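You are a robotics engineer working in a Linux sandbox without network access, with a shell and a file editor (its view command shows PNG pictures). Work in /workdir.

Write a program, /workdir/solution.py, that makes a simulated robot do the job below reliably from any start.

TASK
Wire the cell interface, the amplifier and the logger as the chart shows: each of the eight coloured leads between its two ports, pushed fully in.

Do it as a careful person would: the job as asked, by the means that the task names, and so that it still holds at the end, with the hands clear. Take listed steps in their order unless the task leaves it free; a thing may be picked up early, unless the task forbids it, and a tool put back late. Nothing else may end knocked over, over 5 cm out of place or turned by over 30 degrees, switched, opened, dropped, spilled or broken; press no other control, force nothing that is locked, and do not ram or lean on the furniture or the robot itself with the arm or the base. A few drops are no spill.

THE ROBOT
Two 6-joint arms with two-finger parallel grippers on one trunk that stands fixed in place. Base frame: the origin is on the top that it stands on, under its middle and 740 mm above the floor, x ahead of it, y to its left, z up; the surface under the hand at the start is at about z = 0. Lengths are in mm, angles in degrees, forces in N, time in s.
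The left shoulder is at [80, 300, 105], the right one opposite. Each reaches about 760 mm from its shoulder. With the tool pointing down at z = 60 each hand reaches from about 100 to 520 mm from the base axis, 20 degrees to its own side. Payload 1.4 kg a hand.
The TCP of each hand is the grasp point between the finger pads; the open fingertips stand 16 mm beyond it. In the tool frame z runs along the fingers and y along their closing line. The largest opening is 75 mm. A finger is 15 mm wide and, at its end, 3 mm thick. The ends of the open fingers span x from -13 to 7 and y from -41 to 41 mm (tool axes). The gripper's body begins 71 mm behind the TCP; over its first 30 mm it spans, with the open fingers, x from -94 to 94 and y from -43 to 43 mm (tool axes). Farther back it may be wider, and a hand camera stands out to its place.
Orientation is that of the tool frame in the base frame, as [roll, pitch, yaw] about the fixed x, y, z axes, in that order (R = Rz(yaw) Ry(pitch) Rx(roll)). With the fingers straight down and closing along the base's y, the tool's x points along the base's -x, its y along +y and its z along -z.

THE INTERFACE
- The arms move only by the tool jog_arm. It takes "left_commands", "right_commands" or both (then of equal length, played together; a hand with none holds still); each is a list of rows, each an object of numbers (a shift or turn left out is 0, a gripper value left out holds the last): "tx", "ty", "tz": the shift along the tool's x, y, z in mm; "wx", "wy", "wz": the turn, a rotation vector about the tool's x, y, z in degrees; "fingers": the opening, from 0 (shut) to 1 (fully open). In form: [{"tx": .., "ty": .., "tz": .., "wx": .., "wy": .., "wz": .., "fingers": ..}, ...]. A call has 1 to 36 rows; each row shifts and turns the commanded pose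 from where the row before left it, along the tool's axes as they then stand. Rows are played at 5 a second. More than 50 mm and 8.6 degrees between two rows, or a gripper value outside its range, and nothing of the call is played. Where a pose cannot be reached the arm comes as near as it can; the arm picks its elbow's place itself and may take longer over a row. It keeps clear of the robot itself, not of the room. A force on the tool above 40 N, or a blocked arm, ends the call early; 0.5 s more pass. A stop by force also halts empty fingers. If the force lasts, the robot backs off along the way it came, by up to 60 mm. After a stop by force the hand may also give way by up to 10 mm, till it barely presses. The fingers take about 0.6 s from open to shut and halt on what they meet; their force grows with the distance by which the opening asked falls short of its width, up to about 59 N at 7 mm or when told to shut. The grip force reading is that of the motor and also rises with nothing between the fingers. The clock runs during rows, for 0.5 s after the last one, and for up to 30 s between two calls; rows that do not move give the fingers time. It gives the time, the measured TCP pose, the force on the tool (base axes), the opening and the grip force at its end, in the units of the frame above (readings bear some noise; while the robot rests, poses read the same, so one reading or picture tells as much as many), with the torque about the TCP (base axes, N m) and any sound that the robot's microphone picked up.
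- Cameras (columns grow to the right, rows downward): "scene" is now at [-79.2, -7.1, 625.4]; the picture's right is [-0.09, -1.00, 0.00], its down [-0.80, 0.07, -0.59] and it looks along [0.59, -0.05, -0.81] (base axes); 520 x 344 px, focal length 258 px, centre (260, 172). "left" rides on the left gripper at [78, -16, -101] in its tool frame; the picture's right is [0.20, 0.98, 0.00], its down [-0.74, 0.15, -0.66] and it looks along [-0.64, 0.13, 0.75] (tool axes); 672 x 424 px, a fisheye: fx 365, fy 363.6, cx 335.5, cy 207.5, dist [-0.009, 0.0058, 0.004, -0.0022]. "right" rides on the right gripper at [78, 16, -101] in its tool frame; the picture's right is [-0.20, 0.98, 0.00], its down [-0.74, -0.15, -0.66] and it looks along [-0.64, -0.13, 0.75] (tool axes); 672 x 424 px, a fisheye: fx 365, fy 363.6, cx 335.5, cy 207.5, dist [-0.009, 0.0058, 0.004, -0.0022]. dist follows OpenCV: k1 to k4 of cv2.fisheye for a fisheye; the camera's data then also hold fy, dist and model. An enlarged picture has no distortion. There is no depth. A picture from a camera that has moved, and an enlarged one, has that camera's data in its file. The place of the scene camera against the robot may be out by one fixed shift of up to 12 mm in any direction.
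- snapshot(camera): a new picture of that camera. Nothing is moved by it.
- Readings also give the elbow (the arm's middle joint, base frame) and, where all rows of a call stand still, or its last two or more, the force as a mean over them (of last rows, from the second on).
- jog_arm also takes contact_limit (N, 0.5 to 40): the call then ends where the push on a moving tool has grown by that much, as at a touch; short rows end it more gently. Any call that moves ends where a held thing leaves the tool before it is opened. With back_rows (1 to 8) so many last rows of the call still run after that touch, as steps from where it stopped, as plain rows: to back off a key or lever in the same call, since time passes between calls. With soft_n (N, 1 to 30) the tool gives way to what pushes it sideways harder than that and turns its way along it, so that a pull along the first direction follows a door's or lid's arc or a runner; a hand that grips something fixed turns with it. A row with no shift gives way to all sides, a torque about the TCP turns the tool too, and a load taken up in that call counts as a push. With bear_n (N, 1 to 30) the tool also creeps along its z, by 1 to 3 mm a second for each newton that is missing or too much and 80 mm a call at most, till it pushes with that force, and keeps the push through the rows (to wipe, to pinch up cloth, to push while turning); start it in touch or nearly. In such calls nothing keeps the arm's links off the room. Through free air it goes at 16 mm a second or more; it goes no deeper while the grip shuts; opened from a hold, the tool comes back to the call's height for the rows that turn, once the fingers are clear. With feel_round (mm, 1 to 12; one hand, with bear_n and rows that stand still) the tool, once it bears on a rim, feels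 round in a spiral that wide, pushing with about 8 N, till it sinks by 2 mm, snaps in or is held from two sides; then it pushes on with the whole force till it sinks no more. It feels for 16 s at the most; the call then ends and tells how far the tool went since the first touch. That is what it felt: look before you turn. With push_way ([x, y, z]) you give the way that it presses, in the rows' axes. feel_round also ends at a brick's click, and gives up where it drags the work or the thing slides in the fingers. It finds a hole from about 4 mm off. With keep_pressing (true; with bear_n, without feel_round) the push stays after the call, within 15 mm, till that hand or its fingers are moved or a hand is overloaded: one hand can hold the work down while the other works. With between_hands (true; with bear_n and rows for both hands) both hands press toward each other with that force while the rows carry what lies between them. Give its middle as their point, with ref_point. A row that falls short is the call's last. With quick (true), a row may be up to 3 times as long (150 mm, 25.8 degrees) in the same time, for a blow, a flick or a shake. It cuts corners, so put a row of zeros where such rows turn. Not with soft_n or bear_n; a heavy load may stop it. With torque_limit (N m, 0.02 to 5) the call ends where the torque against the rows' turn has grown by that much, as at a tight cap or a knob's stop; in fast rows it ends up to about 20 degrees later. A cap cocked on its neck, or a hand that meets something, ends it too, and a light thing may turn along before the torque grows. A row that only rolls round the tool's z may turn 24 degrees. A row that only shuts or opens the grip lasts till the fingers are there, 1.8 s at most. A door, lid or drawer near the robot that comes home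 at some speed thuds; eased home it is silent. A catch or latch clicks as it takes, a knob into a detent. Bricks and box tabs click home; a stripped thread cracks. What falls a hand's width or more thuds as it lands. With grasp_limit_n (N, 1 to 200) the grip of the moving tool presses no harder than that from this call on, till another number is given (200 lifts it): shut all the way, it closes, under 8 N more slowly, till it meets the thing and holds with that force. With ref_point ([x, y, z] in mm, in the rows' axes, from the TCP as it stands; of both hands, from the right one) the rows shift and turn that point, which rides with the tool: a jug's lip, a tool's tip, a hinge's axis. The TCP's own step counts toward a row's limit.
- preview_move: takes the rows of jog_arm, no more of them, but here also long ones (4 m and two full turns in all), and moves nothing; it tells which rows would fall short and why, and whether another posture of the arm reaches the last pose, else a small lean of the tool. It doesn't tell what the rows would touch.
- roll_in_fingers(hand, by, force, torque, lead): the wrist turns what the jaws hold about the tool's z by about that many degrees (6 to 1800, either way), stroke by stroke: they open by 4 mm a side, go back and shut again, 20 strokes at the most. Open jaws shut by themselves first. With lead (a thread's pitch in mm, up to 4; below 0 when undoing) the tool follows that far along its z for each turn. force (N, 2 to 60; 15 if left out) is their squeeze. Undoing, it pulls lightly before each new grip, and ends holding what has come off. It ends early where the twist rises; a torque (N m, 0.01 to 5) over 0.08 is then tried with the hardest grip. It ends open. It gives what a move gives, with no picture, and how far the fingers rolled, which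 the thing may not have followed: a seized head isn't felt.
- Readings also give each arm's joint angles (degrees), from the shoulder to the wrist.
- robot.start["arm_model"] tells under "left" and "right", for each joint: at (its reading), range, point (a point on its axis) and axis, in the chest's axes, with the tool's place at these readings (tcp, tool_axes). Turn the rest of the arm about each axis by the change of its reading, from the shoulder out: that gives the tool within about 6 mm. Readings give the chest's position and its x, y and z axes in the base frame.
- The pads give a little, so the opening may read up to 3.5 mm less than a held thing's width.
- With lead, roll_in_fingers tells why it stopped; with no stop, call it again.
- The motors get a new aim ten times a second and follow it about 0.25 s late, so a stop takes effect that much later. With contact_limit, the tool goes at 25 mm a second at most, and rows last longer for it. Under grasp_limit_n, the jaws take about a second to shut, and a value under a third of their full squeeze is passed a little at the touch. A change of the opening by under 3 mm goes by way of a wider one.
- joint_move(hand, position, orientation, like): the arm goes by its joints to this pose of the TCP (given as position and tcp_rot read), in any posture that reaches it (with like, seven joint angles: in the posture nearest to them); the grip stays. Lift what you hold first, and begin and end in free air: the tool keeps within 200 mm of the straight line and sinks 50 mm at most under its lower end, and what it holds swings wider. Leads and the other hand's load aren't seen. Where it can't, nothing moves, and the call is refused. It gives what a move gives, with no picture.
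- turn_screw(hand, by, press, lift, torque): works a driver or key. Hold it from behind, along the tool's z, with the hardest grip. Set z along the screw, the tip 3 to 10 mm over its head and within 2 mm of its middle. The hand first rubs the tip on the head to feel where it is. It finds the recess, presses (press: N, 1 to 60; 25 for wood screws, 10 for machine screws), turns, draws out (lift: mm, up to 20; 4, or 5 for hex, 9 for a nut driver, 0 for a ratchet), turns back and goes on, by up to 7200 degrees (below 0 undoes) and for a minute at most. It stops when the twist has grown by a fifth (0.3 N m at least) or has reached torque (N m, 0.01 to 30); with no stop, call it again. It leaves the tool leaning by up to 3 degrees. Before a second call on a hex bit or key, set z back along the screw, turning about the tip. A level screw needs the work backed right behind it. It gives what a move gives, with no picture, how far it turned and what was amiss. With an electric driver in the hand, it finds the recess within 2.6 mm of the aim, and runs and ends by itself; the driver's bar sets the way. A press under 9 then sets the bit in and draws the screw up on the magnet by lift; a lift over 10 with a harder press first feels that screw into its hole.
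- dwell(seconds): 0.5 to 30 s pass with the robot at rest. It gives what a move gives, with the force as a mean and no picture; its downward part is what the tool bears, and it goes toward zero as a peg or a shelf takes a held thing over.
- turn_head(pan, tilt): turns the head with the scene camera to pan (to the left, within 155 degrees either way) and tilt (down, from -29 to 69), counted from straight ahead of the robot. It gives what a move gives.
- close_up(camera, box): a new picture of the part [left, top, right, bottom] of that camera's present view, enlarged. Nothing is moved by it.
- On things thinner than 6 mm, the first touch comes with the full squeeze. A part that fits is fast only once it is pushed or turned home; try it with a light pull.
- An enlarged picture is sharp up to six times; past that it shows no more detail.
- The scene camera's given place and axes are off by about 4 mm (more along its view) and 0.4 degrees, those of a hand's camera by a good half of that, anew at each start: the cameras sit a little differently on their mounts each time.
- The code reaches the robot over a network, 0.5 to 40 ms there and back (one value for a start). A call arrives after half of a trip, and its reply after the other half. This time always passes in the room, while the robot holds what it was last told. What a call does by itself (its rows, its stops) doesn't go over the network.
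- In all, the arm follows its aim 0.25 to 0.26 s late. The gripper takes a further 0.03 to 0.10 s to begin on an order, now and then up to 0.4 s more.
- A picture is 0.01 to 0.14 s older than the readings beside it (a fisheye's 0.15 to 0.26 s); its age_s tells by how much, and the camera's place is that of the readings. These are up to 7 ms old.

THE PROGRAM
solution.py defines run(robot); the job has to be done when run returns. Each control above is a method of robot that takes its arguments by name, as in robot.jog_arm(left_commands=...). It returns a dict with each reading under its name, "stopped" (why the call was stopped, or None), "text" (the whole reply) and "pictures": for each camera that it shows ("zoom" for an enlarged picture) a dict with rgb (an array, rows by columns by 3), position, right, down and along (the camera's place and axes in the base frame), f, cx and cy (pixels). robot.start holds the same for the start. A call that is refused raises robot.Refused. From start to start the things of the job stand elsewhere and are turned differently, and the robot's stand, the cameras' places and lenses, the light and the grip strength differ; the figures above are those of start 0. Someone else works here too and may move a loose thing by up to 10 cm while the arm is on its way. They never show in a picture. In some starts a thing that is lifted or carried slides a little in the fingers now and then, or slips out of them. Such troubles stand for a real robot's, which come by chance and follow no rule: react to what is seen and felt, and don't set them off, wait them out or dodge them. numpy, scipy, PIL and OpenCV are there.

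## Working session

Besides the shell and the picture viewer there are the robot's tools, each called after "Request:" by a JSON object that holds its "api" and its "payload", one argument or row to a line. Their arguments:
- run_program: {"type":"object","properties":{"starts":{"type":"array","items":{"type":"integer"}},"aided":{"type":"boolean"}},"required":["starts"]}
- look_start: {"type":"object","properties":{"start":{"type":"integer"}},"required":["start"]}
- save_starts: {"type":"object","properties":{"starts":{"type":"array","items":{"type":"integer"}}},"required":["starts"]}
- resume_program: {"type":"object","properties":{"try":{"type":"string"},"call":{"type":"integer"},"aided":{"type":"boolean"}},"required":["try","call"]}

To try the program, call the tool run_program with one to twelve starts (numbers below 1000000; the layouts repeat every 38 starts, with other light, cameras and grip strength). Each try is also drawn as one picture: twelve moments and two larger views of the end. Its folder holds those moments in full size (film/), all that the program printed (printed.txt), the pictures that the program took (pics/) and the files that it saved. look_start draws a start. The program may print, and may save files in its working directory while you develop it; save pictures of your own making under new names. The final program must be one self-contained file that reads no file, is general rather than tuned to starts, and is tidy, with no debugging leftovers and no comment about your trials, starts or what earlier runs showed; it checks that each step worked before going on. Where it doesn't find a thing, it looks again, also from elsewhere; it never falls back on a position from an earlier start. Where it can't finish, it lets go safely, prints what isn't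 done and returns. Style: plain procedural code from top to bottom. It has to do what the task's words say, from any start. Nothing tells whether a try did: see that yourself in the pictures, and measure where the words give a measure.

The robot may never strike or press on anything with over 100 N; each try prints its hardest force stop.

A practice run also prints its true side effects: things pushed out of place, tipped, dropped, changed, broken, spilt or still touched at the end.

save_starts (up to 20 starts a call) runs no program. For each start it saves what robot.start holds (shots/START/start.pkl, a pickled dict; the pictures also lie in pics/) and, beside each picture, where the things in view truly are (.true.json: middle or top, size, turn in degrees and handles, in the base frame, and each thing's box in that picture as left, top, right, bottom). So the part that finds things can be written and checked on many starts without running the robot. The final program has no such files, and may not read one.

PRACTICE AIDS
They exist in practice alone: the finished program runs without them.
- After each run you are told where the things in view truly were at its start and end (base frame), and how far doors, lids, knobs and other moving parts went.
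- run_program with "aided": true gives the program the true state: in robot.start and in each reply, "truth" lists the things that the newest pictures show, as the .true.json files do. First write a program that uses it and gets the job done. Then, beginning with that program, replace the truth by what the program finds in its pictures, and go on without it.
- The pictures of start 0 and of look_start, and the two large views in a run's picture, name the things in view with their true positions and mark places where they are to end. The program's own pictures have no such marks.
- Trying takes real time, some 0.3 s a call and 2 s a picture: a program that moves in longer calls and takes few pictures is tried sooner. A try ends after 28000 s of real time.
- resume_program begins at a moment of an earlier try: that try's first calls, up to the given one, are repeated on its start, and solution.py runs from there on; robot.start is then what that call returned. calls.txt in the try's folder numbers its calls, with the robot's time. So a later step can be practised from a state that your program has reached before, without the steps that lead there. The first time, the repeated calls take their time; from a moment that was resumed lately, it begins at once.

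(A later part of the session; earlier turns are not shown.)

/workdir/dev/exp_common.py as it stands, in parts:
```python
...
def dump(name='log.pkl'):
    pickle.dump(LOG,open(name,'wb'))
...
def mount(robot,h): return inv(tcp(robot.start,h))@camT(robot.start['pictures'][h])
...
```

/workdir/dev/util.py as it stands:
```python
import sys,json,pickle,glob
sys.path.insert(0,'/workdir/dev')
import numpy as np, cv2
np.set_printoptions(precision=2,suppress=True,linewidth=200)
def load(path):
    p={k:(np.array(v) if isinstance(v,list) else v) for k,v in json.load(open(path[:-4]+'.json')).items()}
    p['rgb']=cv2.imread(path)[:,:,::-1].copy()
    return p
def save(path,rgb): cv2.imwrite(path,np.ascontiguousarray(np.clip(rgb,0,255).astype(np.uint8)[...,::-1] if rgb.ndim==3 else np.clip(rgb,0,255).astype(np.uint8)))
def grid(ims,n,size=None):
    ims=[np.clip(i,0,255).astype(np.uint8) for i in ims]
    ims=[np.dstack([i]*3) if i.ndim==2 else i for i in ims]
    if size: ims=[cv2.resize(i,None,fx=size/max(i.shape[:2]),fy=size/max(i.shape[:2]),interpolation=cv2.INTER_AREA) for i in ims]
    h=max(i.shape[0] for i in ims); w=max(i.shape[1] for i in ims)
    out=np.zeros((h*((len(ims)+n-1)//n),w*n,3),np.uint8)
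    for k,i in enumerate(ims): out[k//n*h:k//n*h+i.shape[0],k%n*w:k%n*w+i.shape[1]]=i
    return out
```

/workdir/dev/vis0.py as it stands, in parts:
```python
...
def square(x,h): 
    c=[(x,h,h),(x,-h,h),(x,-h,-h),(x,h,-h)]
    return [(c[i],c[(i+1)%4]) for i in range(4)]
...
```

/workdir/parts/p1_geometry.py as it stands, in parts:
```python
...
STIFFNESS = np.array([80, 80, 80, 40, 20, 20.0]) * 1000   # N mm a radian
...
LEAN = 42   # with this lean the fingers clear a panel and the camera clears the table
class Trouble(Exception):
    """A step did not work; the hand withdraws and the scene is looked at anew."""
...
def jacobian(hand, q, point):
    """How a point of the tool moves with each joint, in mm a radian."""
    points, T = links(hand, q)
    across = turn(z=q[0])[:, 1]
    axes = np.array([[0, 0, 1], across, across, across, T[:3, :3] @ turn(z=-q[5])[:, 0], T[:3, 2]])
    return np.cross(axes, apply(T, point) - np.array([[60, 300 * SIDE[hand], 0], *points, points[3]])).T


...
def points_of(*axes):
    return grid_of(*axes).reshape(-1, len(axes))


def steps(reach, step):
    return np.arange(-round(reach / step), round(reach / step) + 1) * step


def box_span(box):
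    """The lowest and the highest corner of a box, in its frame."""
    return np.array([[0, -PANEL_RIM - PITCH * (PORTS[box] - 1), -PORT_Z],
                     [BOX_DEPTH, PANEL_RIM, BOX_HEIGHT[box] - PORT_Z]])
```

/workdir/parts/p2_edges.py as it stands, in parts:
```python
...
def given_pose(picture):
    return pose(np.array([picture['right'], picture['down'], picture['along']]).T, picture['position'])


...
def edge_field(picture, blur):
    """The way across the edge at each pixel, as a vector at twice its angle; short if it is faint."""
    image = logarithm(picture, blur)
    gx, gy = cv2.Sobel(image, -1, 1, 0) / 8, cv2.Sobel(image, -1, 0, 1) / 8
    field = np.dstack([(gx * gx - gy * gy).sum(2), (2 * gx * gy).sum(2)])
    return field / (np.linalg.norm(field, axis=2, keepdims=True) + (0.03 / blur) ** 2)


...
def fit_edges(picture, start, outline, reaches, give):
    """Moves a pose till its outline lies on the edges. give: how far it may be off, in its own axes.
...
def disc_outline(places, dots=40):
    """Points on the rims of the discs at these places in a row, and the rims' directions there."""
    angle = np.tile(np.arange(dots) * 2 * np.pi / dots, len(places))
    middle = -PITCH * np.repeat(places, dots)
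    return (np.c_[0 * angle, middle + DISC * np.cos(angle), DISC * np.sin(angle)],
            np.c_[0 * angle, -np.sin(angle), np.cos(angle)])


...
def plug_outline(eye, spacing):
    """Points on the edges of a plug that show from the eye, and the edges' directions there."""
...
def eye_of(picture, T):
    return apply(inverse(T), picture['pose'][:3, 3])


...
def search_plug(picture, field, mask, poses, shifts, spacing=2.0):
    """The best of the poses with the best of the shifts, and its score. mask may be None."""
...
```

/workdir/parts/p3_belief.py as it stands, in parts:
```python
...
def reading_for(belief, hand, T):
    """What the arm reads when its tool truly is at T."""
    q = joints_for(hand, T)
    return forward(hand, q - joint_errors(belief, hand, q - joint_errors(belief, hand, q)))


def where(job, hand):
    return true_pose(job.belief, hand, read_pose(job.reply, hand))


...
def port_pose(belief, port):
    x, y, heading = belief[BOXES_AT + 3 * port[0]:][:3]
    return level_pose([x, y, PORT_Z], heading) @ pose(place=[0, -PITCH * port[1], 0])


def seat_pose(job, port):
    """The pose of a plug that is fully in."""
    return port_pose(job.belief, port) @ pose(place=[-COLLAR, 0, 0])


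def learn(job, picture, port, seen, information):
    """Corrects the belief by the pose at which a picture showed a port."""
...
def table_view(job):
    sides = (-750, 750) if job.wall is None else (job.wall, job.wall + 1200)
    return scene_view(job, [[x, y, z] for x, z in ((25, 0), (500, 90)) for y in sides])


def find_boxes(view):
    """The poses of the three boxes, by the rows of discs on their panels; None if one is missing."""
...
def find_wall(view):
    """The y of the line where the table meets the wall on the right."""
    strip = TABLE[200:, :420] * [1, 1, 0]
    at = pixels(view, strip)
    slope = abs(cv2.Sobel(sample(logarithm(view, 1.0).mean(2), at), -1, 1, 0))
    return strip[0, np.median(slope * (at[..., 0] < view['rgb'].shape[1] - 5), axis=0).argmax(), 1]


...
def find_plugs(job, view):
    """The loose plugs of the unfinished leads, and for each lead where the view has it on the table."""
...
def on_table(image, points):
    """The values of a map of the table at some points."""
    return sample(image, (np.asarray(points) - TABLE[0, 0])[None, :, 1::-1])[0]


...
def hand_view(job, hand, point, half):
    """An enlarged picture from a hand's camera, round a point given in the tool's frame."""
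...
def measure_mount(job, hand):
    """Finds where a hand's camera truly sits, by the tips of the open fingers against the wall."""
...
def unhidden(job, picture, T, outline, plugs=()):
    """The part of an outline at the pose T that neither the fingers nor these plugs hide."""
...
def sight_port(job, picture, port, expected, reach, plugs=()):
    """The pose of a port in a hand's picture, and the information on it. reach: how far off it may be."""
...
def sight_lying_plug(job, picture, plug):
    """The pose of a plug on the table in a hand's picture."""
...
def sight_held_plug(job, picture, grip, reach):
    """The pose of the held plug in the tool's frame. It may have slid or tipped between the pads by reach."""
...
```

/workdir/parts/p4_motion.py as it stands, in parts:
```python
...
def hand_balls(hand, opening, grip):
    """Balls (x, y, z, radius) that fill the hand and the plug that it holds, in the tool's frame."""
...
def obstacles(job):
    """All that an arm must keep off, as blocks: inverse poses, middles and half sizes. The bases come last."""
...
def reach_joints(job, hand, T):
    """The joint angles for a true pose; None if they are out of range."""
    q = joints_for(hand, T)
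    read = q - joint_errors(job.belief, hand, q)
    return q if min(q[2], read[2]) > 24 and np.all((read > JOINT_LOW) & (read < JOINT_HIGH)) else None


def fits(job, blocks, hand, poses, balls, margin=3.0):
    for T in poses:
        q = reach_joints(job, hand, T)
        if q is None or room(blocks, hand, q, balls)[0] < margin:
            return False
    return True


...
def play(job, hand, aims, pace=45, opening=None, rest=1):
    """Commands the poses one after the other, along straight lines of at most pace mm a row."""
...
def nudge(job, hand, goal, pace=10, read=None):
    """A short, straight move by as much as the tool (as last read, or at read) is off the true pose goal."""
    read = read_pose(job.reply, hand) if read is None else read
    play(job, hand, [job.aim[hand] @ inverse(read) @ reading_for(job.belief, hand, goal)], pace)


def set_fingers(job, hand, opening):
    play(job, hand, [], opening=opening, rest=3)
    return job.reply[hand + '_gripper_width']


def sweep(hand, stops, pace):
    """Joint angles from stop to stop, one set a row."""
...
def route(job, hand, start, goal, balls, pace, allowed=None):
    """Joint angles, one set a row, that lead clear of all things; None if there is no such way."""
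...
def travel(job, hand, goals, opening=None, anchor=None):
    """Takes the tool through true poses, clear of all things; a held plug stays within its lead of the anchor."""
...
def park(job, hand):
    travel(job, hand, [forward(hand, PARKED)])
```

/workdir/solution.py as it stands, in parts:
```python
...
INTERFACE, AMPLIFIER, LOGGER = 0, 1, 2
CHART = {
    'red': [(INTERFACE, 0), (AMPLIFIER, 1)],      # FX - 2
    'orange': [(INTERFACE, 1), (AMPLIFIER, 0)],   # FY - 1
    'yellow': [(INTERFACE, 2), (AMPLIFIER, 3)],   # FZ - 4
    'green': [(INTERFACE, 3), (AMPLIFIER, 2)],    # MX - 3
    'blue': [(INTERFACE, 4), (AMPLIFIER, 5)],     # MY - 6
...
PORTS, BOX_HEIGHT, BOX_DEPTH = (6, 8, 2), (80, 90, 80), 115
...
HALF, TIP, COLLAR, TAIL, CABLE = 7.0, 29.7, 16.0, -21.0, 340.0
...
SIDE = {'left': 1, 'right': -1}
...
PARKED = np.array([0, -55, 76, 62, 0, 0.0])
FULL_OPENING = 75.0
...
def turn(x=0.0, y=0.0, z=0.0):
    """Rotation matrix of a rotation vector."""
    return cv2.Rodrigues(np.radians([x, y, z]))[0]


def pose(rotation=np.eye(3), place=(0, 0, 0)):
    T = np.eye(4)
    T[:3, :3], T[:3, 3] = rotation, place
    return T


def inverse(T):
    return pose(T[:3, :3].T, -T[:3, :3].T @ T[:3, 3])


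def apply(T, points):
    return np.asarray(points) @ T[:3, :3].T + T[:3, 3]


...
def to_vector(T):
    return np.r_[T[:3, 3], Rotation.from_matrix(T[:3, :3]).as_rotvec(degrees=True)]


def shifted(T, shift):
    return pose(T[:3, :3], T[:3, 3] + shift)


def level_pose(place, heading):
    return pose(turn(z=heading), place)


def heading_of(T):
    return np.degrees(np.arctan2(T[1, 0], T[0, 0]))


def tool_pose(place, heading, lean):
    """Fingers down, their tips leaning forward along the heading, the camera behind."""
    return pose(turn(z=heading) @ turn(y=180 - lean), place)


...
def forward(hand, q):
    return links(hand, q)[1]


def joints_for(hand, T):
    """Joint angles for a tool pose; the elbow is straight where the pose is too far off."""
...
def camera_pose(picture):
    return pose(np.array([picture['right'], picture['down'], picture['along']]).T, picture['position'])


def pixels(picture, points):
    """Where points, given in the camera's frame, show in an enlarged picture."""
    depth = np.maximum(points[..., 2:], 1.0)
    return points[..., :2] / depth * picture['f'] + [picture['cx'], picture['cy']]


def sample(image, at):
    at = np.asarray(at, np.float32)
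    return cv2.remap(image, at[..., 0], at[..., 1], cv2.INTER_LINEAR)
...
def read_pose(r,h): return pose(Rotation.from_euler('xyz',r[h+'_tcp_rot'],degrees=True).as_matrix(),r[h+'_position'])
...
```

```bash
cd /workdir && cat > parts/p5_handling.py <<'E'


# ---------------------------------------------------------------- handling a plug

FULL_DEPTH = TIP - COLLAR


def grasp_pose(plug, twist, lean, gap=3.2):
    """The tool on a plug, turned against it by twist, with the fingertips gap above the plug's underside."""
    heading = heading_of(plug) + twist
    T = tool_pose(plug[:3, 3], heading, lean)
    corner = turn(z=heading) @ [0.2 * (lean - LEAN) - 1, 0, gap - HALF]
    return shifted(T, corner - T[:3, :3] @ [7, 0, 16])


def grip_after(plug, twist, T):
    """The pose of a plug in the tool's frame, once the fingers at T have shut on it and squared it."""
    pitch = -np.degrees(np.arcsin(plug[2, 0]))
    heading = heading_of(plug) + (twist + 90) % 180 - 90
    return inverse(T) @ pose(turn(z=heading) @ turn(y=pitch), plug[:3, 3])


def opening_for(twist):
    return 25 + 0.3 * abs((twist + 90) % 180 - 90)


def hover(T):
    return shifted(T, [0, 0, 34])


def at_depth(port, depth, rise=0.0):
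    """The pose of a plug whose tip is so deep in the port with this pose."""
    return port @ pose(place=[depth - TIP, 0, rise])


def staged(port):
    return at_depth(port, -22, 16)


USUAL_GRIP = inverse(grasp_pose(np.eye(4), 0, LEAN))


def holds_plug(job, hand):
    return 11.3 < job.reply[hand + '_gripper_width'] < 14.6


def pick(job, hand, plug, twist, lean, gap):
    opening = opening_for(twist)
    travel(job, hand, [hover(grasp_pose(plug.pose, twist, lean))], opening)
    picture = hand_view(job, hand, apply(inverse(where(job, hand)), plug.pose[:3, 3]), 95)
    seen = sight_lying_plug(job, picture, plug)
    T = grasp_pose(seen, twist, lean, gap)
    if not fits(job, obstacles(job), hand, [T], hand_balls(hand, opening, None), 1.0):
        raise Trouble('there is no room for the hand')
    nudge(job, hand, shifted(T, [0, 0, 12]), 12, picture['read'])
    nudge(job, hand, T, 6)
    if np.linalg.norm(where(job, hand)[:3, 3] - T[:3, 3]) > 1.2:
        nudge(job, hand, T, 6)
    T = where(job, hand)
    width = set_fingers(job, hand, 0)
    if not holds_plug(job, hand):
        set_fingers(job, hand, opening)
        raise Trouble(f'the fingers shut on {width} mm')
    job.grip[hand] = grip_after(seen, twist, T)
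    nudge(job, hand, shifted(T, [0, 0, 45]), 12)
    if not holds_plug(job, hand):
        raise Trouble('the plug slipped out')


def lay_down(job, hand, spot, anchor):
    """Lays the held plug on the table at the pose spot."""
    travel(job, hand, [hover(spot @ inverse(job.grip[hand]))], anchor=anchor)
    nudge(job, hand, shifted(spot, [0, 0, 2.5]) @ inverse(job.grip[hand]), 8)
    set_fingers(job, hand, 28)
    job.grip[hand] = None


def sight_both(job, hand, port, last, reach):
    """Looks at the held plug and its port: the picture, the port's pose, its information, and the tip in it."""
    picture = hand_view(job, hand, USUAL_GRIP[:3, 3], 120)
    job.grip[hand] = sight_held_plug(job, picture, job.grip[hand], reach)
    plug = picture['tool'] @ job.grip[hand]
    expected = pose(port_pose(job.belief, port)[:3, :3], last[:3, 3])
    seen, information = sight_port(job, picture, port, expected, reach + 2, [plug])
    return picture, seen, information, apply(inverse(seen) @ plug, [TIP, 0, 0])


def align(job, hand, port):
    """Brings the pin to just before the hole; returns the port's pose as seen from there."""
    seen = port_pose(job.belief, port)
    for attempt in range(9):
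        picture, seen, information, tip = sight_both(job, hand, port, seen, 2 if attempt else 6)
        if attempt == 0:
            job.lessons.append((picture, port, seen, information))
            poses = [at_depth(seen, FULL_DEPTH) @ inverse(job.grip[hand])]
            if not fits(job, obstacles(job), hand, poses, hand_balls(hand, 14, None), -1.0):
                raise Trouble('the plug sits badly in the fingers')
        elif tip[0] > -4 and np.hypot(*tip[1:]) < 0.35 + 0.05 * attempt:
            return seen
        nudge(job, hand, at_depth(seen, -2.5 if attempt else -5) @ inverse(job.grip[hand]), 8, picture['read'])
    raise Trouble('the pin does not come to rest before the hole')


def push_home(job, hand, port, seen):
    """Pushes the plug in with a growing force along its axis, till it snaps or is seen to be fully in."""
    trailing = job.aim[hand] @ inverse(read_pose(job.reply, hand))
    in_tool, last = job.grip[hand], seen
    depth = apply(inverse(seen) @ where(job, hand) @ in_tool, [TIP, 0, 0])[0]

    def press(goal, force):
        """The joints are springs: each is commanded past its place by its share of the force."""
        q = joints_for(hand, reading_for(job.belief, hand, at_depth(seen, goal) @ inverse(in_tool)))
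        torques = jacobian(hand, q, in_tool[:3, 3]).T @ seen[:3, 0] * force
        play(job, hand, [trailing @ forward(hand, q + np.degrees(torques / STIFFNESS))], 3)

    force, snapped = 1.0, False
    while force < (28 if depth > 2 else 9) and not snapped and depth < FULL_DEPTH - 0.4:
        press(min(depth + 5, FULL_DEPTH), force)
        snapped = 'snap' in str(job.reply.get('heard'))
        _, last, _, tip = sight_both(job, hand, port, last, 2)
        force += 0.5 if tip[0] > depth + 3 else 3.5
        depth = tip[0]
    if not snapped and depth < FULL_DEPTH - 1.2:
        press(-8, 0)
        return False
    press(FULL_DEPTH, force + 2)
    press(FULL_DEPTH, 0)
    return True


def back_away(job, hand, port):
    set_fingers(job, hand, 24)
    job.grip[hand] = None
    nudge(job, hand, shifted(where(job, hand), port_pose(job.belief, port)[:3, :3] @ [-14, 0, 36]), 10)


def seated_depth(job, hand, port):
    """How deep the plug sits in a port, seen from above and behind it; None if there is none."""
    expected = port_pose(job.belief, port)
    picture = hand_view(job, hand, apply(inverse(where(job, hand)), seat_pose(job, port)[:3, 3]), 110)
    seen = sight_port(job, picture, port, expected, 6, [seat_pose(job, port)])[0]
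    poses = [at_depth(seen, FULL_DEPTH) @ pose(turn(x=roll)) for roll in steps(42, 6)]
    shifts = points_of(np.arange(-12, 2, 0.4), [0], steps(0.4, 0.4)) @ seen[:3, :3].T
    T = search_plug(picture, edge_field(picture, 2), None, poses, shifts, 1.0)[1]
    outline = unhidden(job, picture, T, plug_outline(eye_of(picture, T), 0.5))
    T, _, share = fit_edges(picture, T, outline, (4, 3, 2, 2), (2, 0.3, 0.3, 4, 1.5, 1.5))
    return apply(inverse(seen) @ T, [TIP, 0, 0])[0] if share > 0.35 else None


def plug_in(job, hand, colour, port, stops, anchor):
    """Carries the held plug by way of the stops (poses of it) to its port and pushes it in."""
    stops = [*stops, staged(port_pose(job.belief, port))]
    travel(job, hand, [stop @ inverse(job.grip[hand]) for stop in stops], anchor=anchor)
    for _ in range(3):
        if not holds_plug(job, hand):
            raise Trouble('the plug slipped out')
        if push_home(job, hand, port, align(job, hand, port)):
            job.seated[port] = colour
            back_away(job, hand, port)
            seated_depth(job, hand, port)
            return
    raise Trouble('the plug does not go in')
E
cat > parts/p6_plan.py <<'E'


# ---------------------------------------------------------------- choosing the next step

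PLUGGING_GRASPS = [(twist, LEAN) for twist in (0, 12, -12, 24, -24)]
ANY_GRASPS = [(twist + back, lean) for twist in (0, 14, -14, 28, -28) for lean in (LEAN, 22, 4) for back in (0, 180)]


def usable_grasps(job, blocks, hand, plug, grasps):
    for twist, lean in grasps:
        T = grasp_pose(plug, twist, lean)
        if fits(job, blocks, hand, [T, hover(T)], hand_balls(hand, opening_for(twist), None), 4.0):
            yield twist, lean


def hands_for(job, blocks, port):
    T = port_pose(job.belief, port)
    poses = [plug @ inverse(USUAL_GRIP) for plug in (staged(T), at_depth(T, FULL_DEPTH + 12))]
    return [hand for hand in SIDE if all(reach_joints(job, hand, T) is not None for T in poses)
            and fits(job, blocks, hand, poses[:1], hand_balls(hand, 24, None))]


def clutter(leads, colour, plug):
    """The share of a plug's surroundings that other leads cover."""
    points = apply(plug, points_of(steps(16, 2), steps(16, 2), [0]))
    return sum(on_table(mask, points).mean() for other, mask in leads.items() if other != colour)


def from_panels(job, point):
    """How far a point lies in front of the rack."""
    local = [apply(inverse(port_pose(job.belief, (box, 0))), point) - box_span(box).mean(0) for box in range(3)]
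    return min(np.linalg.norm(np.maximum(abs(at) - np.diff(box_span(box), axis=0)[0] / 2, 0)[:2])
               for box, at in enumerate(local))


def anchor_of(job, colour):
    """Where the lead leaves its plug that is already in; None if neither is."""
    return next((apply(seat_pose(job, port), [TAIL, 0, 0]) for port in CHART[colour] if port in job.seated), None)


def dragged(plug, stops):
    """Where a plug comes to lie when the other end of its lead is carried through the stops."""
    tail, heading = apply(plug, [TAIL, 0, 0])[:2], heading_of(plug)
    ends = [apply(stop, [TAIL, 0, 0])[:2] for stop in stops]
    for end in np.concatenate([np.linspace(a, b, 15) for a, b in zip(ends, ends[1:])]):
        away = tail - end
        if np.linalg.norm(away) > CABLE + 5:
            tail, heading = end + away / np.linalg.norm(away) * (CABLE + 5), np.degrees(np.arctan2(away[1], away[0]))
    return level_pose([*tail, HALF], heading) @ pose(place=[-TAIL, 0, 0])


def awkwardness(job, blocks, leads, colour, plug, hands):
    """What it will cost to take a plug at this pose to a port that these hands reach."""
    cost = 500 * clutter(leads, colour, plug) + 1.5 * max(0, 120 - from_panels(job, plug[:3, 3]))
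    twists = [abs(grasp[0]) for hand in hands for grasp in usable_grasps(job, blocks, hand, plug, PLUGGING_GRASPS)]
    if twists:
        return cost + 2 * min(twists)
    movable = any(next(usable_grasps(job, blocks, hand, plug, ANY_GRASPS), None) for hand in SIDE)
    return cost + (130 if movable else 500)


def free_spot(job, blocks, leads, colour, hand, grip, near, takers):
    """A free place where this hand can lay a plug down and one of the takers can take it up for plugging."""
    anchor, spots = anchor_of(job, colour), []
    for x, y, heading in points_of(np.arange(170, 330, 25), np.arange(-400, 401, 25), steps(90, 30)):
        spot = level_pose([x, y, HALF], heading)
        if anchor is None or np.linalg.norm(apply(spot, [TAIL, 0, 0]) - anchor) < CABLE - 35:
            turned = abs((heading - heading_of(near) + 180) % 360 - 180)
            spots.append((0.2 * np.linalg.norm(spot[:3, 3] - near[:3, 3]) + 0.3 * turned, spot))
    spots = [(cost + 900 * clutter(leads, colour, spot) + 2 * max(0, 130 - from_panels(job, spot[:3, 3])), spot)
             for cost, spot in spots]
    for _, spot in sorted(spots, key=lambda pair: pair[0]):
        T = spot @ inverse(grip)
        if fits(job, blocks, hand, [T, hover(T)], hand_balls(hand, 28, None), 10) and any(
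                all(next(usable_grasps(job, blocks, taker, spot @ pose(turn(z=off)), PLUGGING_GRASPS[:1]), None)
                    for off in (-25, 25)) for taker in takers):
            return spot
    return None


def plugging_steps(job, blocks, leads, plug, other, hands):
    """The ways to take a plug straight to one of its ports. other: the lead's other loose plug, if seen."""
    ports = [port for port in CHART[plug.colour] if port not in job.seated]
    for port in ports:
        goal = staged(port_pose(job.belief, port))
        for hand in hands[port]:
            ways = [(0, [])]
            if len(ports) == 2 and other is None:
                ways = [(300 - 0.3 * np.linalg.norm(goal[:3, 3] - plug.pose[:3, 3]), [])]
            elif len(ports) == 2:
                rest = hands[ports[1 - ports.index(port)]]
                lanes = [level_pose([x, goal[1, 3], 60], heading_of(plug.pose) / 3) for x in (260, 200)]
                ways = []
                for stops in [[]] + [[lane] for lane in lanes if fits(
                        job, blocks, hand, [lane @ inverse(USUAL_GRIP)], hand_balls(hand, 14, USUAL_GRIP), 15)]:
                    after = dragged(other.pose, [plug.pose, *stops, goal])
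                    ways.append((awkwardness(job, blocks, leads, plug.colour, after, rest) + 25 * len(stops)
                                 + 0.1 * np.linalg.norm(after[:3, 3] - other.pose[:3, 3])
                                 + 0.15 * max(0, CABLE - np.linalg.norm(after[:3, 3] - goal[:3, 3])), stops))
            cost, stops = min(ways, key=lambda way: way[0])
            for twist, lean in usable_grasps(job, blocks, hand, plug.pose, PLUGGING_GRASPS):
                yield SimpleNamespace(cost=cost + 2 * abs(twist), plug=plug, hand=hand, twist=twist, lean=lean,
                                      port=port, stops=stops)


def moving_steps(job, blocks, plug):
    """The ways to take a plug up only to lay it somewhere better."""
    for hand in SIDE:
        for twist, lean in usable_grasps(job, blocks, hand, plug.pose, ANY_GRASPS):
            cost = 260 + 2 * abs((twist + 90) % 180 - 90) + 0.3 * (LEAN - lean)
            yield SimpleNamespace(cost=cost, plug=plug, hand=hand, twist=twist, lean=lean, port=None)


def choose_step(job, plugs, leads):
    """A begun lead comes first, then those nearest to the rack, where the finished ones will lie."""
    blocks, options = obstacles(job), []
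    hands = {port: hands_for(job, blocks, port) for ports in CHART.values() for port in ports if port not in job.seated}
    turns = {}
    for colour in {plug.colour for plug in plugs}:
        waiting = 0 if anchor_of(job, colour) is not None else 1000 - 1.5 * np.average(TABLE[..., 0], weights=leads[colour])
        turns[colour] = waiting + 120 * job.failures[colour]
    for colour in sorted(turns, key=turns.get):
        if options and turns[colour] > min(option.cost for option in options):
            break
        own = [plug for plug in plugs if plug.colour == colour]
        for plug in own:
            other = next((second for second in own if second is not plug), None)
            for option in [*plugging_steps(job, blocks, leads, plug, other, hands), *moving_steps(job, blocks, plug)]:
                option.cost += (turns[colour] + 500 * clutter(leads, colour, plug.pose)
                                + job.chance.uniform(0, 1 + 60 * job.failures[colour]))
                options.append(option)
    for option in sorted(options, key=lambda option: option.cost):
        plug = option.plug
        option.takers = {hand for port in CHART[plug.colour] for hand in hands.get(port, ())}
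        if option.port is None:
            grip = grip_after(plug.pose, option.twist, grasp_pose(plug.pose, option.twist, option.lean))
            option.spot = free_spot(job, blocks, leads, plug.colour, option.hand, grip, plug.pose, option.takers)
        if option.port is not None or option.spot is not None:
            return option
    return None


# ---------------------------------------------------------------- the job

def get_ready(job):
    """Lifts both arms out of the head's view, and finds the cameras' mounts, the wall and the boxes."""
    for hand in SIDE:
        raised = tool_pose(job.aim[hand][:3, 3] + [-20, 0, 65], 0, 20)
        path = sweep(hand, [joints_for(hand, job.aim[hand]), joints_for(hand, raised), PARKED], 42)
        play(job, hand, [forward(hand, q) for q in path], 48, FULL_OPENING, rest=2)
        measure_mount(job, hand)
    for pan, tilt in ((0, 60), (0, 48), (15, 55), (-15, 55)):
        job.robot.turn_head(pan=pan, tilt=tilt)
        view = table_view(job)
        boxes = find_boxes(view)
        if boxes:
            break
    else:
        raise Trouble('the three boxes were not found')
    for box, T in boxes.items():
        job.belief[BOXES_AT + 3 * box:][:3] = *T[:2, 3], heading_of(T)
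    for box, T in boxes.items():
        seen, information, _ = fit_edges(view, T, disc_outline(range(PORTS[box])), (4, 3, 2, 2), (15, 15, 15, 1, 1, 5))
        learn(job, view, (box, 0), seen, information)
    job.wall = find_wall(view)
    return view


def calibrate(job, hand, sights):
    """Looks at ports from several postures, the first from afar, to learn how the arm is off its readings."""
    first = True
    for port, heading, lean, distance in sights:
        ahead = np.array([78, 0, -101]) + distance * np.array([-0.39, 0, 0.92])
        T = tool_pose(port_pose(job.belief, port)[:3, 3], heading, lean) @ pose(place=-ahead)
        if not fits(job, obstacles(job), hand, [T], hand_balls(hand, 0, None), 25):
            continue
        try:
            travel(job, hand, [T], 0)
            picture = hand_view(job, hand, ahead, 200 if first else 160)
            learn(job, picture, port, *sight_port(job, picture, port, port_pose(job.belief, port), 39 if first else 10))
            first = False
        except Trouble as trouble:
            print(f'calibrating the {hand} arm: {trouble}')
    park(job, hand)
    if first:
        raise Trouble(f'the {hand} hand does not see the panels')


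def withdraw(job, hand):
    """Opens the fingers, lifts the hand clear and parks it."""
    if job.reply[hand + '_gripper_width'] < 20:
        set_fingers(job, hand, 24)
    job.grip[hand] = None
    T = where(job, hand)
    if T[2, 3] < 70:
        nudge(job, hand, shifted(T, [0, 0, min(36, 75 - T[2, 3])]), 12)
    park(job, hand)
    while job.lessons:
        learn(job, *job.lessons.pop())


def do_step(job, step, leads):
    colour, hand = step.plug.colour, step.hand
    anchor = anchor_of(job, colour)
    try:
        pick(job, hand, step.plug, step.twist, step.lean, job.chance.uniform(2, 5.5) if job.failures[colour] else 3.2)
        if step.port is None:
            lay_down(job, hand, step.spot, anchor)
            job.failures[colour] += 0.3
        else:
            plug_in(job, hand, colour, step.port, step.stops, anchor)
            job.failures[colour] = 0
    except Trouble as trouble:
        print(f'{colour} lead: {trouble}')
        job.failures[colour] += 1
        if job.grip[hand] is not None and holds_plug(job, hand):
            held = where(job, hand) @ job.grip[hand]
            spot = free_spot(job, obstacles(job), leads, colour, hand, job.grip[hand], held, step.takers)
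            if spot is not None:
                lay_down(job, hand, spot, anchor)
    withdraw(job, hand)


def run(robot):
    start = robot.start
    job = SimpleNamespace(robot=robot, reply=start, aim={hand: read_pose(start, hand) for hand in SIDE},
                          belief=np.zeros(len(FIRST_DOUBT)), doubt=np.diag(np.square(FIRST_DOUBT)), lessons=[],
                          wall=None, seated={}, grip=dict.fromkeys(SIDE), failures=Counter(),
                          chance=np.random.default_rng(1))
    job.given_mount = {hand: inverse(job.aim[hand]) @ given_pose(start['pictures'][hand]) for hand in SIDE}
    job.mount = dict(job.given_mount)
    try:
        view = get_ready(job)
        calibrate(job, 'left', [((INTERFACE, 3), -10, 42, 290), ((INTERFACE, 2), 0, 35, 270), ((INTERFACE, 0), 35, 42, 190),
                                ((AMPLIFIER, 1), -40, 30, 190), ((AMPLIFIER, 3), 0, 45, 190)])
        calibrate(job, 'right', [((AMPLIFIER, 4), 15, 42, 290), ((LOGGER, 0), 0, 35, 250), ((LOGGER, 0), -30, 42, 190),
                                 ((AMPLIFIER, 6), 40, 30, 190), ((AMPLIFIER, 3), 0, 45, 190)])
        for _ in range(45):
            view = table_view(job)
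            if len(job.seated) == 2 * len(CHART):
                break
            plugs, leads = find_plugs(job, view)
            step = choose_step(job, plugs, leads)
            if step is None:
                break
            do_step(job, step, leads)
    except Trouble as trouble:
        print('stopped:', trouble)
    undone = [colour for colour, ports in CHART.items() if any(port not in job.seated for port in ports)]
    print('not done: ' + ', '.join(undone) if undone else 'all eight leads are plugged in')
E
cat > dev/debug.py <<'E'


# ======== development only ========
import pickle, time, traceback, os
np.set_printoptions(precision=2, suppress=True, linewidth=220)
_LOG = open('log.txt', 'w'); _N = [0]; _JOB = [None]; _CALLS = [0]; _STEP=[0]; _LAST=[None]
def _log(*a):
    job = _JOB[0]
    print('[%d t%.0f]' % (_CALLS[0], job.reply['t'] if job else 0), *a, file=_LOG, flush=True)
def _save(tag, im):
    _N[0] += 1
    cv2.imwrite('d%04d_s%02d_%s.jpg' % (_N[0], _STEP[0], tag), np.ascontiguousarray(im[..., ::-1]), [1, 88])
def _dots(im, picture, P, col):
    for u in pixels(picture, P).clip(-999, 9999): cv2.circle(im, (int(round(u[0] * 4)), int(round(u[1] * 4))), 3, col, -1, shift=2)
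def _wrap(name):
    def deco(f):
        g = globals()[name]
        globals()[name] = lambda *a, **k: f(g, *a, **k)
    return deco
_print = print
def print(*a, **k):
    _print(*a, **k)
    if 'file' not in k: _log('>>>', *a)
@_wrap('fit_edges')
def _(g, picture, start, outline, reaches, give):
    r = g(picture, start, outline, reaches, give)
    picture.setdefault('fits', []).append((apply(r[0], outline[0]), r[2])); _LAST[0]=r[2]
    return r
@_wrap('search_plug')
def _(g, picture, *a, **k):
    r = g(picture, *a, **k); picture['score'] = r[0]
    return r
_PICS = []
def _flush():
    while _PICS:
        p = _PICS.pop(0); im = (p['rgb'] * min(3, 110 / np.median(p['rgb']))).clip(0, 255).astype(np.uint8)
        for P, share in p.get('fits', []): _dots(im, p, P[::2], (0, 255, 0))
        cv2.putText(im, '%d %s %s %.2f' % (p['call'], p['by'], ' '.join('%.2f' % s for _, s in p.get('fits', [])), p.get('score', 0)), (5, 660), 0, 0.9, (255, 255, 0), 2)
        _save(p['by'], im[::-1, ::-1] if 0 else im)
        pickle.dump({k: v for k, v in p.items() if k not in ('rgb', 'fits')}, open('d%04d.pkl' % _N[0], 'wb'))
@_wrap('hand_view')
def _(g, job, hand, point, half):
    import sys
    _flush(); p = g(job, hand, point, half); p['by'] = sys._getframe(2).f_code.co_name; p['call'] = _CALLS[0]; _PICS.append(p)
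    return p
def _keep(name, args):
    _PICS[-1].setdefault('args', []).append((name, args, {k: v for k, v in vars(_JOB[0]).items() if k in ('belief', 'seated', 'mount', 'wall')} | {'seated': dict(_JOB[0].seated), 'reply': {k: v for k, v in _JOB[0].reply.items() if 'width' in k}}))
@_wrap('sight_port')
def _(g, job, picture, port, expected, reach, plugs=()):
    _keep('sight_port', (port, expected, reach, plugs))
    r = g(job, picture, port, expected, reach, plugs)
    if reach > 4: _log('  port', port, 'off', to_vector(inverse(port_pose(job.belief, port)) @ r[0]), 'share %.2f' % _LAST[0])
    return r
@_wrap('sight_lying_plug')
def _(g, job, picture, plug):
    _keep('sight_lying_plug', (plug,))
    T = g(job, picture, plug)
    _log('  lying off', to_vector(inverse(plug.pose) @ T), 'score %.2f share %.2f' % (picture['score'], _LAST[0]))
    return T
@_wrap('sight_held_plug')
def _(g, job, picture, grip, reach):
    _keep('sight_held_plug', (grip, reach))
    T = g(job, picture, grip, reach); picture['held'] = _LAST[0]
    if reach > 4: _log('  held off', to_vector(inverse(grip) @ T), 'usual', to_vector(inverse(USUAL_GRIP) @ T), 'score %.2f share %.2f' % (picture['score'], _LAST[0]))
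    return T
@_wrap('sight_both')
def _(g, job, hand, port, last, reach):
    grip = job.grip[hand]; r = g(job, hand, port, last, reach); read = read_pose(job.reply, hand); q = joints_for(hand, read)
    dq = joints_for(hand, job.aim[hand]) - q
    F = np.array(job.reply[hand + '_ft_force'])
    _log('  tip', r[3], 'rot', to_vector(inverse(r[1]) @ r[0]['tool'] @ job.grip[hand])[3:].round(1), 'slip', to_vector(inverse(grip) @ job.grip[hand])[[0, 2, 4]].round(1), 'F', (F @ r[1][:3, :3]).round(1), 'sh %.2f %.2f' % (r[0]['held'], _LAST[0]), job.reply.get('heard') or '')
    _PUSH.append((hand, q, dq, F, job.reply[hand + '_wrist_torque'], r[3], inverse(port_pose(job.belief, port)) @ r[1], r[1], _CALLS[0]))
    return r
_PUSH = []
@_wrap('seated_depth')
def _(g, job, hand, port):
    d = g(job, hand, port); _log('  seated depth', d and round(d, 2), 'share %.2f' % _LAST[0])
    return d
@_wrap('set_fingers')
def _(g, job, hand, opening):
    w = g(job, hand, opening)
    if opening == 0: _log('  shut', w, job.reply[hand + '_finger_force'], 'at', where(job, hand)[:3, 3])
    return w
@_wrap('learn')
def _(g, job, picture, *a):
    _JOB[0] = job; g(job, picture, *a)
@_wrap('measure_mount')
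def _(g, job, hand):
    _JOB[0] = job; g(job, hand); _log('mount', hand, job.mount[hand][:3, 3] - job.given_mount[hand][:3, 3])
@_wrap('calibrate')
def _(g, job, hand, *a):
    g(job, hand, *a); _log('belief', hand, job.belief[ARM_AT[hand]:][:18], 'scene', job.belief[36:42], 'boxes', job.belief[42:], 'wall', job.wall)
@_wrap('table_view')
def _(g, job):
    _flush(); _STEP[0] += 1; v = g(job); _VIEW[0] = v
    im = sample(v['rgb'], pixels(v, TABLE))[::-1, ::-1]
    _save('top', (im * min(3, 110 / np.median(im))).clip(0, 255).astype(np.uint8))
    cv2.imwrite('view%02d.jpg' % _STEP[0], v['rgb'][..., ::-1], [1, 97])
    pickle.dump(dict(view={k: x for k, x in v.items() if k != 'rgb'}, job={k: x for k, x in vars(job).items() if k not in ('robot', 'reply', 'lessons')}, call=_CALLS[0]), open('view%02d.pkl' % _STEP[0], 'wb'))
    return v
_VIEW = [None]
@_wrap('choose_step')
def _(g, job, plugs, leads):
    t = time.process_time(); s = g(job, plugs, leads)
    _log('== step', _STEP[0], 'seated', len(job.seated), 'plugs', ' '.join('%s(%.0f,%.0f,%.0f|%.2f)' % (p.colour[:3], *p.pose[:2, 3], heading_of(p.pose), p.score) for p in plugs))
    if s: _log('   ->', s.plug.colour, s.plug.pose[:2, 3].round(), round(heading_of(s.plug.pose)), s.hand, 'grasp', s.twist, s.lean, 'cost %.0f' % s.cost, ('port %s via %s' % (s.port, [x[:2, 3].round() for x in s.stops])) if s.port else 'MOVE to %s %.0f' % (s.spot[:2, 3], heading_of(s.spot)), 'cpu %.1f' % (time.process_time() - t))
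    return s
class _Robot:
    def __init__(self, robot): self.r = robot
    def __getattr__(self, name):
        f = getattr(self.r, name)
        if name in ('start', 'Refused'): return f
        def call(**k):
            _CALLS[0] += 1; r = f(**k)
            if r.get('heard') and 'snap' not in str(r['heard']): _log('heard', r['heard'])
            if name == 'jog_arm' and ('short' in r['text'] or 'reach' in r['text']): _log('TEXT', r['text'][:300].replace('\n', ' | '))
            return r
        return call
@_wrap('run')
def _(g, robot):
    t = time.time()
    try: g(_Robot(robot))
    except Exception: _log(traceback.format_exc()); raise
    finally:
        _flush(); pickle.dump(_PUSH, open('push.pkl', 'wb')); _log('end; real %.0f s, cpu %.0f s' % (time.time() - t, time.process_time()))
E
cat > dev/build.sh <<'E'
#!/bin/bash
cd /workdir
if [ "$1" = final ]; then cat parts/p*.py > solution.py; else cat parts/p*.py dev/debug.py $1 > solution.py; fi
python -c "import ast;ast.parse(open('solution.py').read())" && wc -l solution.py
E
chmod +x dev/build.sh
cat > dev/dry.py <<'E'
from util import *
import time
exec(''.join(open(f).read() for f in sorted(glob.glob('/workdir/parts/p*.py'))))
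res=pickle.load(open('/workdir/data/boxes.pkl','rb'))
for f in sorted(glob.glob('/workdir/runs/011_*/survey.pkl')):
    d=pickle.load(open(f,'rb')); view=d['m']; view['camera']='scene'; view['pose']=given_pose(view)
    job = SimpleNamespace(belief=np.zeros(len(FIRST_DOUBT)), doubt=np.diag(np.square(FIRST_DOUBT)), lessons=[],
                          wall=None, seated={}, grip=dict.fromkeys(SIDE), failures=Counter(),chance=np.random.default_rng(1))
    for box,T in enumerate(res[f]): job.belief[BOXES_AT + 3 * box:][:3] = *T[:2, 3], heading_of(T)
    for box,T in enumerate(res[f]):
        seen, information, _ = fit_edges(view, T, disc_outline(range(PORTS[box])), (4, 3, 2, 2), (15, 15, 15, 1, 1, 5))
        learn(job, view, (box, 0), seen, information)
    view['pose']=camera_pose(job,job.belief,view)
    job.wall=find_wall(view)
    t=time.time(); plugs,leads=find_plugs(job,view); t1=time.time()
    s=choose_step(job,plugs,leads); t2=time.time()
    blocks=obstacles(job)
    print(f.split('/')[-2],job.wall,len(plugs),[round(float(p.score),2) for p in plugs if p.colour in('white','black')],'%.1f %.1f'%(t1-t,t2-t1),job.belief[36:42],''.join(''.join(h[0] for h in hands_for(job,blocks,(b,k)))+' ' for b in range(3) for k in range(PORTS[b])))
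    print('   ->', s.plug.colour, s.plug.pose[:2, 3].round(), round(heading_of(s.plug.pose)), s.hand, 'grasp', s.twist, s.lean, 'cost %.0f' % s.cost, ('port %s via %s' % (s.port, [x[:2, 3].round() for x in s.stops])) if s.port else 'MOVE to %s %.0f' % (s.spot[:2, 3], heading_of(s.spot)))
    T=hover(grasp_pose(s.plug.pose,s.twist,s.lean)); t=time.time()
    p=route(job,s.hand,PARKED,joints_for(s.hand,T),hand_balls(s.hand,25,None),42)
    print('    route',p and len(p),'%.2f'%(time.time()-t), ' graspable:',' '.join(p.colour[:2]+':'+''.join((h[0].upper() if next(usable_grasps(job,blocks,h,p.pose,PLUGGING_GRASPS),None) else h[0] if next(usable_grasps(job,blocks,h,p.pose,ANY_GRASPS),None) else '') for h in SIDE) for p in plugs))
E
python dev/dry.py
```

```text
011_start0 -638.0 16 [1.62, 1.46, 1.8, 1.79] 6.7 1.6 [ 0.14 -1.86 -4.86  0.05 -0.16  0.11] l l lr lr lr lr lr lr lr lr lr lr r r r r 
   -> black [374.  -4.] 72 right grasp 0 42 cost 548 port (1, 7) via []
    route 19 0.03  graspable: re:L re:Lr or:R or:lR ye:Lr ye:L gr:lR gr:R bl:R bl:lR pu:Lr pu:lR wh:Lr wh:L bl:R bl:lR
011_start1 -644.0 16 [1.6, 1.42, 1.87, 1.74] 6.5 1.0 [ 0.18  0.57  0.59  0.05 -0.17  0.11] l l lr lr lr lr lr lr lr lr lr lr r r r r 
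   -> blue [303. -82.] 96 right grasp 0 42 cost 550 port (1, 5) via []
    route 17 0.01  graspable: re:Lr re:l or:R or:lR ye:Lr ye:lR gr:R gr:lR bl:R bl:lR pu:Lr pu:L wh:Lr wh:L bl:lR bl:R
011_start10 -736.0 16 [1.64, 1.52, 1.8, 1.77] 6.7 2.3 [-0.2  -0.67 -3.5   0.36 -0.01  0.01] lr lr lr lr lr lr lr lr lr lr r r r r r r 
   -> red [277. -48.] -99 left grasp 0 42 cost 605 port (0, 0) via []
    route 19 0.01  graspable: re:Lr re:L or:R or: ye:Lr ye: gr:lR gr:R bl:R bl: pu:Lr pu:LR wh:Lr wh:LR bl:R bl:lR
011_start12 -531.0 16 [1.55, 1.38, 1.86, 1.83] 7.5 3.5 [-0.12 -2.8  -8.29  0.38  0.04 -0.03] l l l l l l lr lr lr lr lr lr lr lr r r 
   -> purple [228.  88.] -93 left grasp 0 42 cost 694 port (0, 5) via []
    route 16 0.01  graspable: re:Lr re:L or: or:LR ye:L ye:Lr gr:lR gr:R bl: bl:R pu:Lr pu:L wh:Lr wh:Lr bl: bl:lR
011_start15 -731.0 16 [1.6, 1.33, 1.72, 1.69] 7.0 1.7 [-0.47 -3.39 -9.93  0.41  0.1  -0.07] lr lr lr lr lr lr lr lr lr r r r r r r r 
   -> black [ 242. -536.] -78 right grasp 0 42 cost 558 port (2, 1) via []
    route 16 0.01  graspable: re:LR re: or:R or:lR ye:lR ye:Lr gr:R gr:lR bl:R bl:lR pu:lR pu:Lr wh:Lr wh:r bl:lR bl:R
011_start2 -733.0 16 [1.68, 1.45, 1.77, 1.73] 4.5 0.6 [-0.07  0.98  1.1   0.11 -0.05  0.03] lr lr lr lr lr lr lr lr lr r r r r r r r 
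   -> orange [ 337. -114.] 81 right grasp 0 42 cost 542 port (1, 0) via []
    route 17 0.01  graspable: re:LR re:Lr or:lR or:R ye:lR ye:Lr gr:lR gr:R bl:R bl:lR pu:lR pu:Lr wh:Lr wh:L bl:R bl:lR
011_start22 -736.0 16 [1.63, 1.5, 1.86, 1.83] 5.0 1.0 [-0.24 -1.37 -4.4   0.17  0.03 -0.02] lr lr lr lr lr lr lr lr lr r r r r r r r 
   -> orange [ 294. -139.] 87 right grasp 0 42 cost 546 port (1, 0) via []
    route 17 0.01  graspable: re:Lr re:L or:R or:lR ye:R ye:Lr gr:R gr:lR bl:R bl:lR pu: pu:Lr wh:Lr wh:LR bl:R bl:lR
011_start26 -726.0 16 [1.62, 1.44, 1.76, 1.69] 8.0 0.7 [ 0.03 -0.23 -0.66 -0.06 -0.07  0.04] lr lr lr lr lr lr lr lr lr r r r r r r r 
   -> red [358. -40.] -102 left grasp 12 42 cost 533 port (0, 0) via []
    route 19 0.01  graspable: re:Lr re:L or:lR or:R ye:Lr ye:lR gr:lR gr:R bl:R bl:lR pu:lR pu:Lr wh:Lr wh:L bl:lR bl:R
011_start33 -740.0 16 [1.6, 1.46, 1.8, 1.74] 5.2 1.2 [ 0.15 -1.   -3.42  0.09 -0.24  0.15] lr lr lr lr lr lr lr lr lr r r r r r r r 
   -> red [375. -55.] -99 left grasp 24 42 cost 533 port (0, 0) via []
    route 20 0.02  graspable: re:Lr re:L or:R or:lR ye:lR ye:Lr gr:lR gr:R bl:R bl: pu:LR pu:Lr wh:Lr wh:L bl: bl:R
011_start36 -435.0 16 [1.49, 1.37, 1.83, 1.8] 6.1 0.6 [-0.08  0.86  1.72 -0.02  0.01 -0.01] l l l l l l l l lr lr lr lr lr lr lr lr 
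   -> red [346. 234.] -87 left grasp 0 42 cost 542 port (0, 0) via []
    route 20 0.01  graspable: re:L re:Lr or:lR or:LR ye:L ye:Lr gr:lR gr:Lr bl:R bl:lR pu:L pu:lr wh:Lr wh: bl:lR bl:Lr
011_start37 -692.0 16 [1.61, 1.48, 1.85, 1.76] 6.7 1.9 [-0.19 -0.36 -2.1   0.17  0.02 -0.02] l lr lr lr lr lr lr lr lr lr r r r r r r 
   -> red [336.  -6.] -96 left grasp 0 42 cost 547 port (0, 0) via []
    route 18 0.01  graspable: re:Lr re:L or:R or:lR ye:Lr ye:LR gr:R gr:lR bl:R bl: pu:lR pu:Lr wh:Lr wh:L bl:l bl:
011_start6 -693.0 16 [1.62, 1.41, 1.82, 1.67] 7.9 1.4 [ 0.08 -0.   -0.5  -0.02 -0.12  0.08] lr lr lr lr lr lr lr lr lr lr r r r r r r 
   -> orange [ 306. -153.] 90 right grasp 0 42 cost 539 port (1, 0) via [array([200., -43.])]
    route 18 0.01  graspable: re:L re: or:lR or:R ye:Lr ye: gr:R gr:lR bl:R bl: pu:Lr pu:L wh:Lr wh: bl:lR bl:R
```

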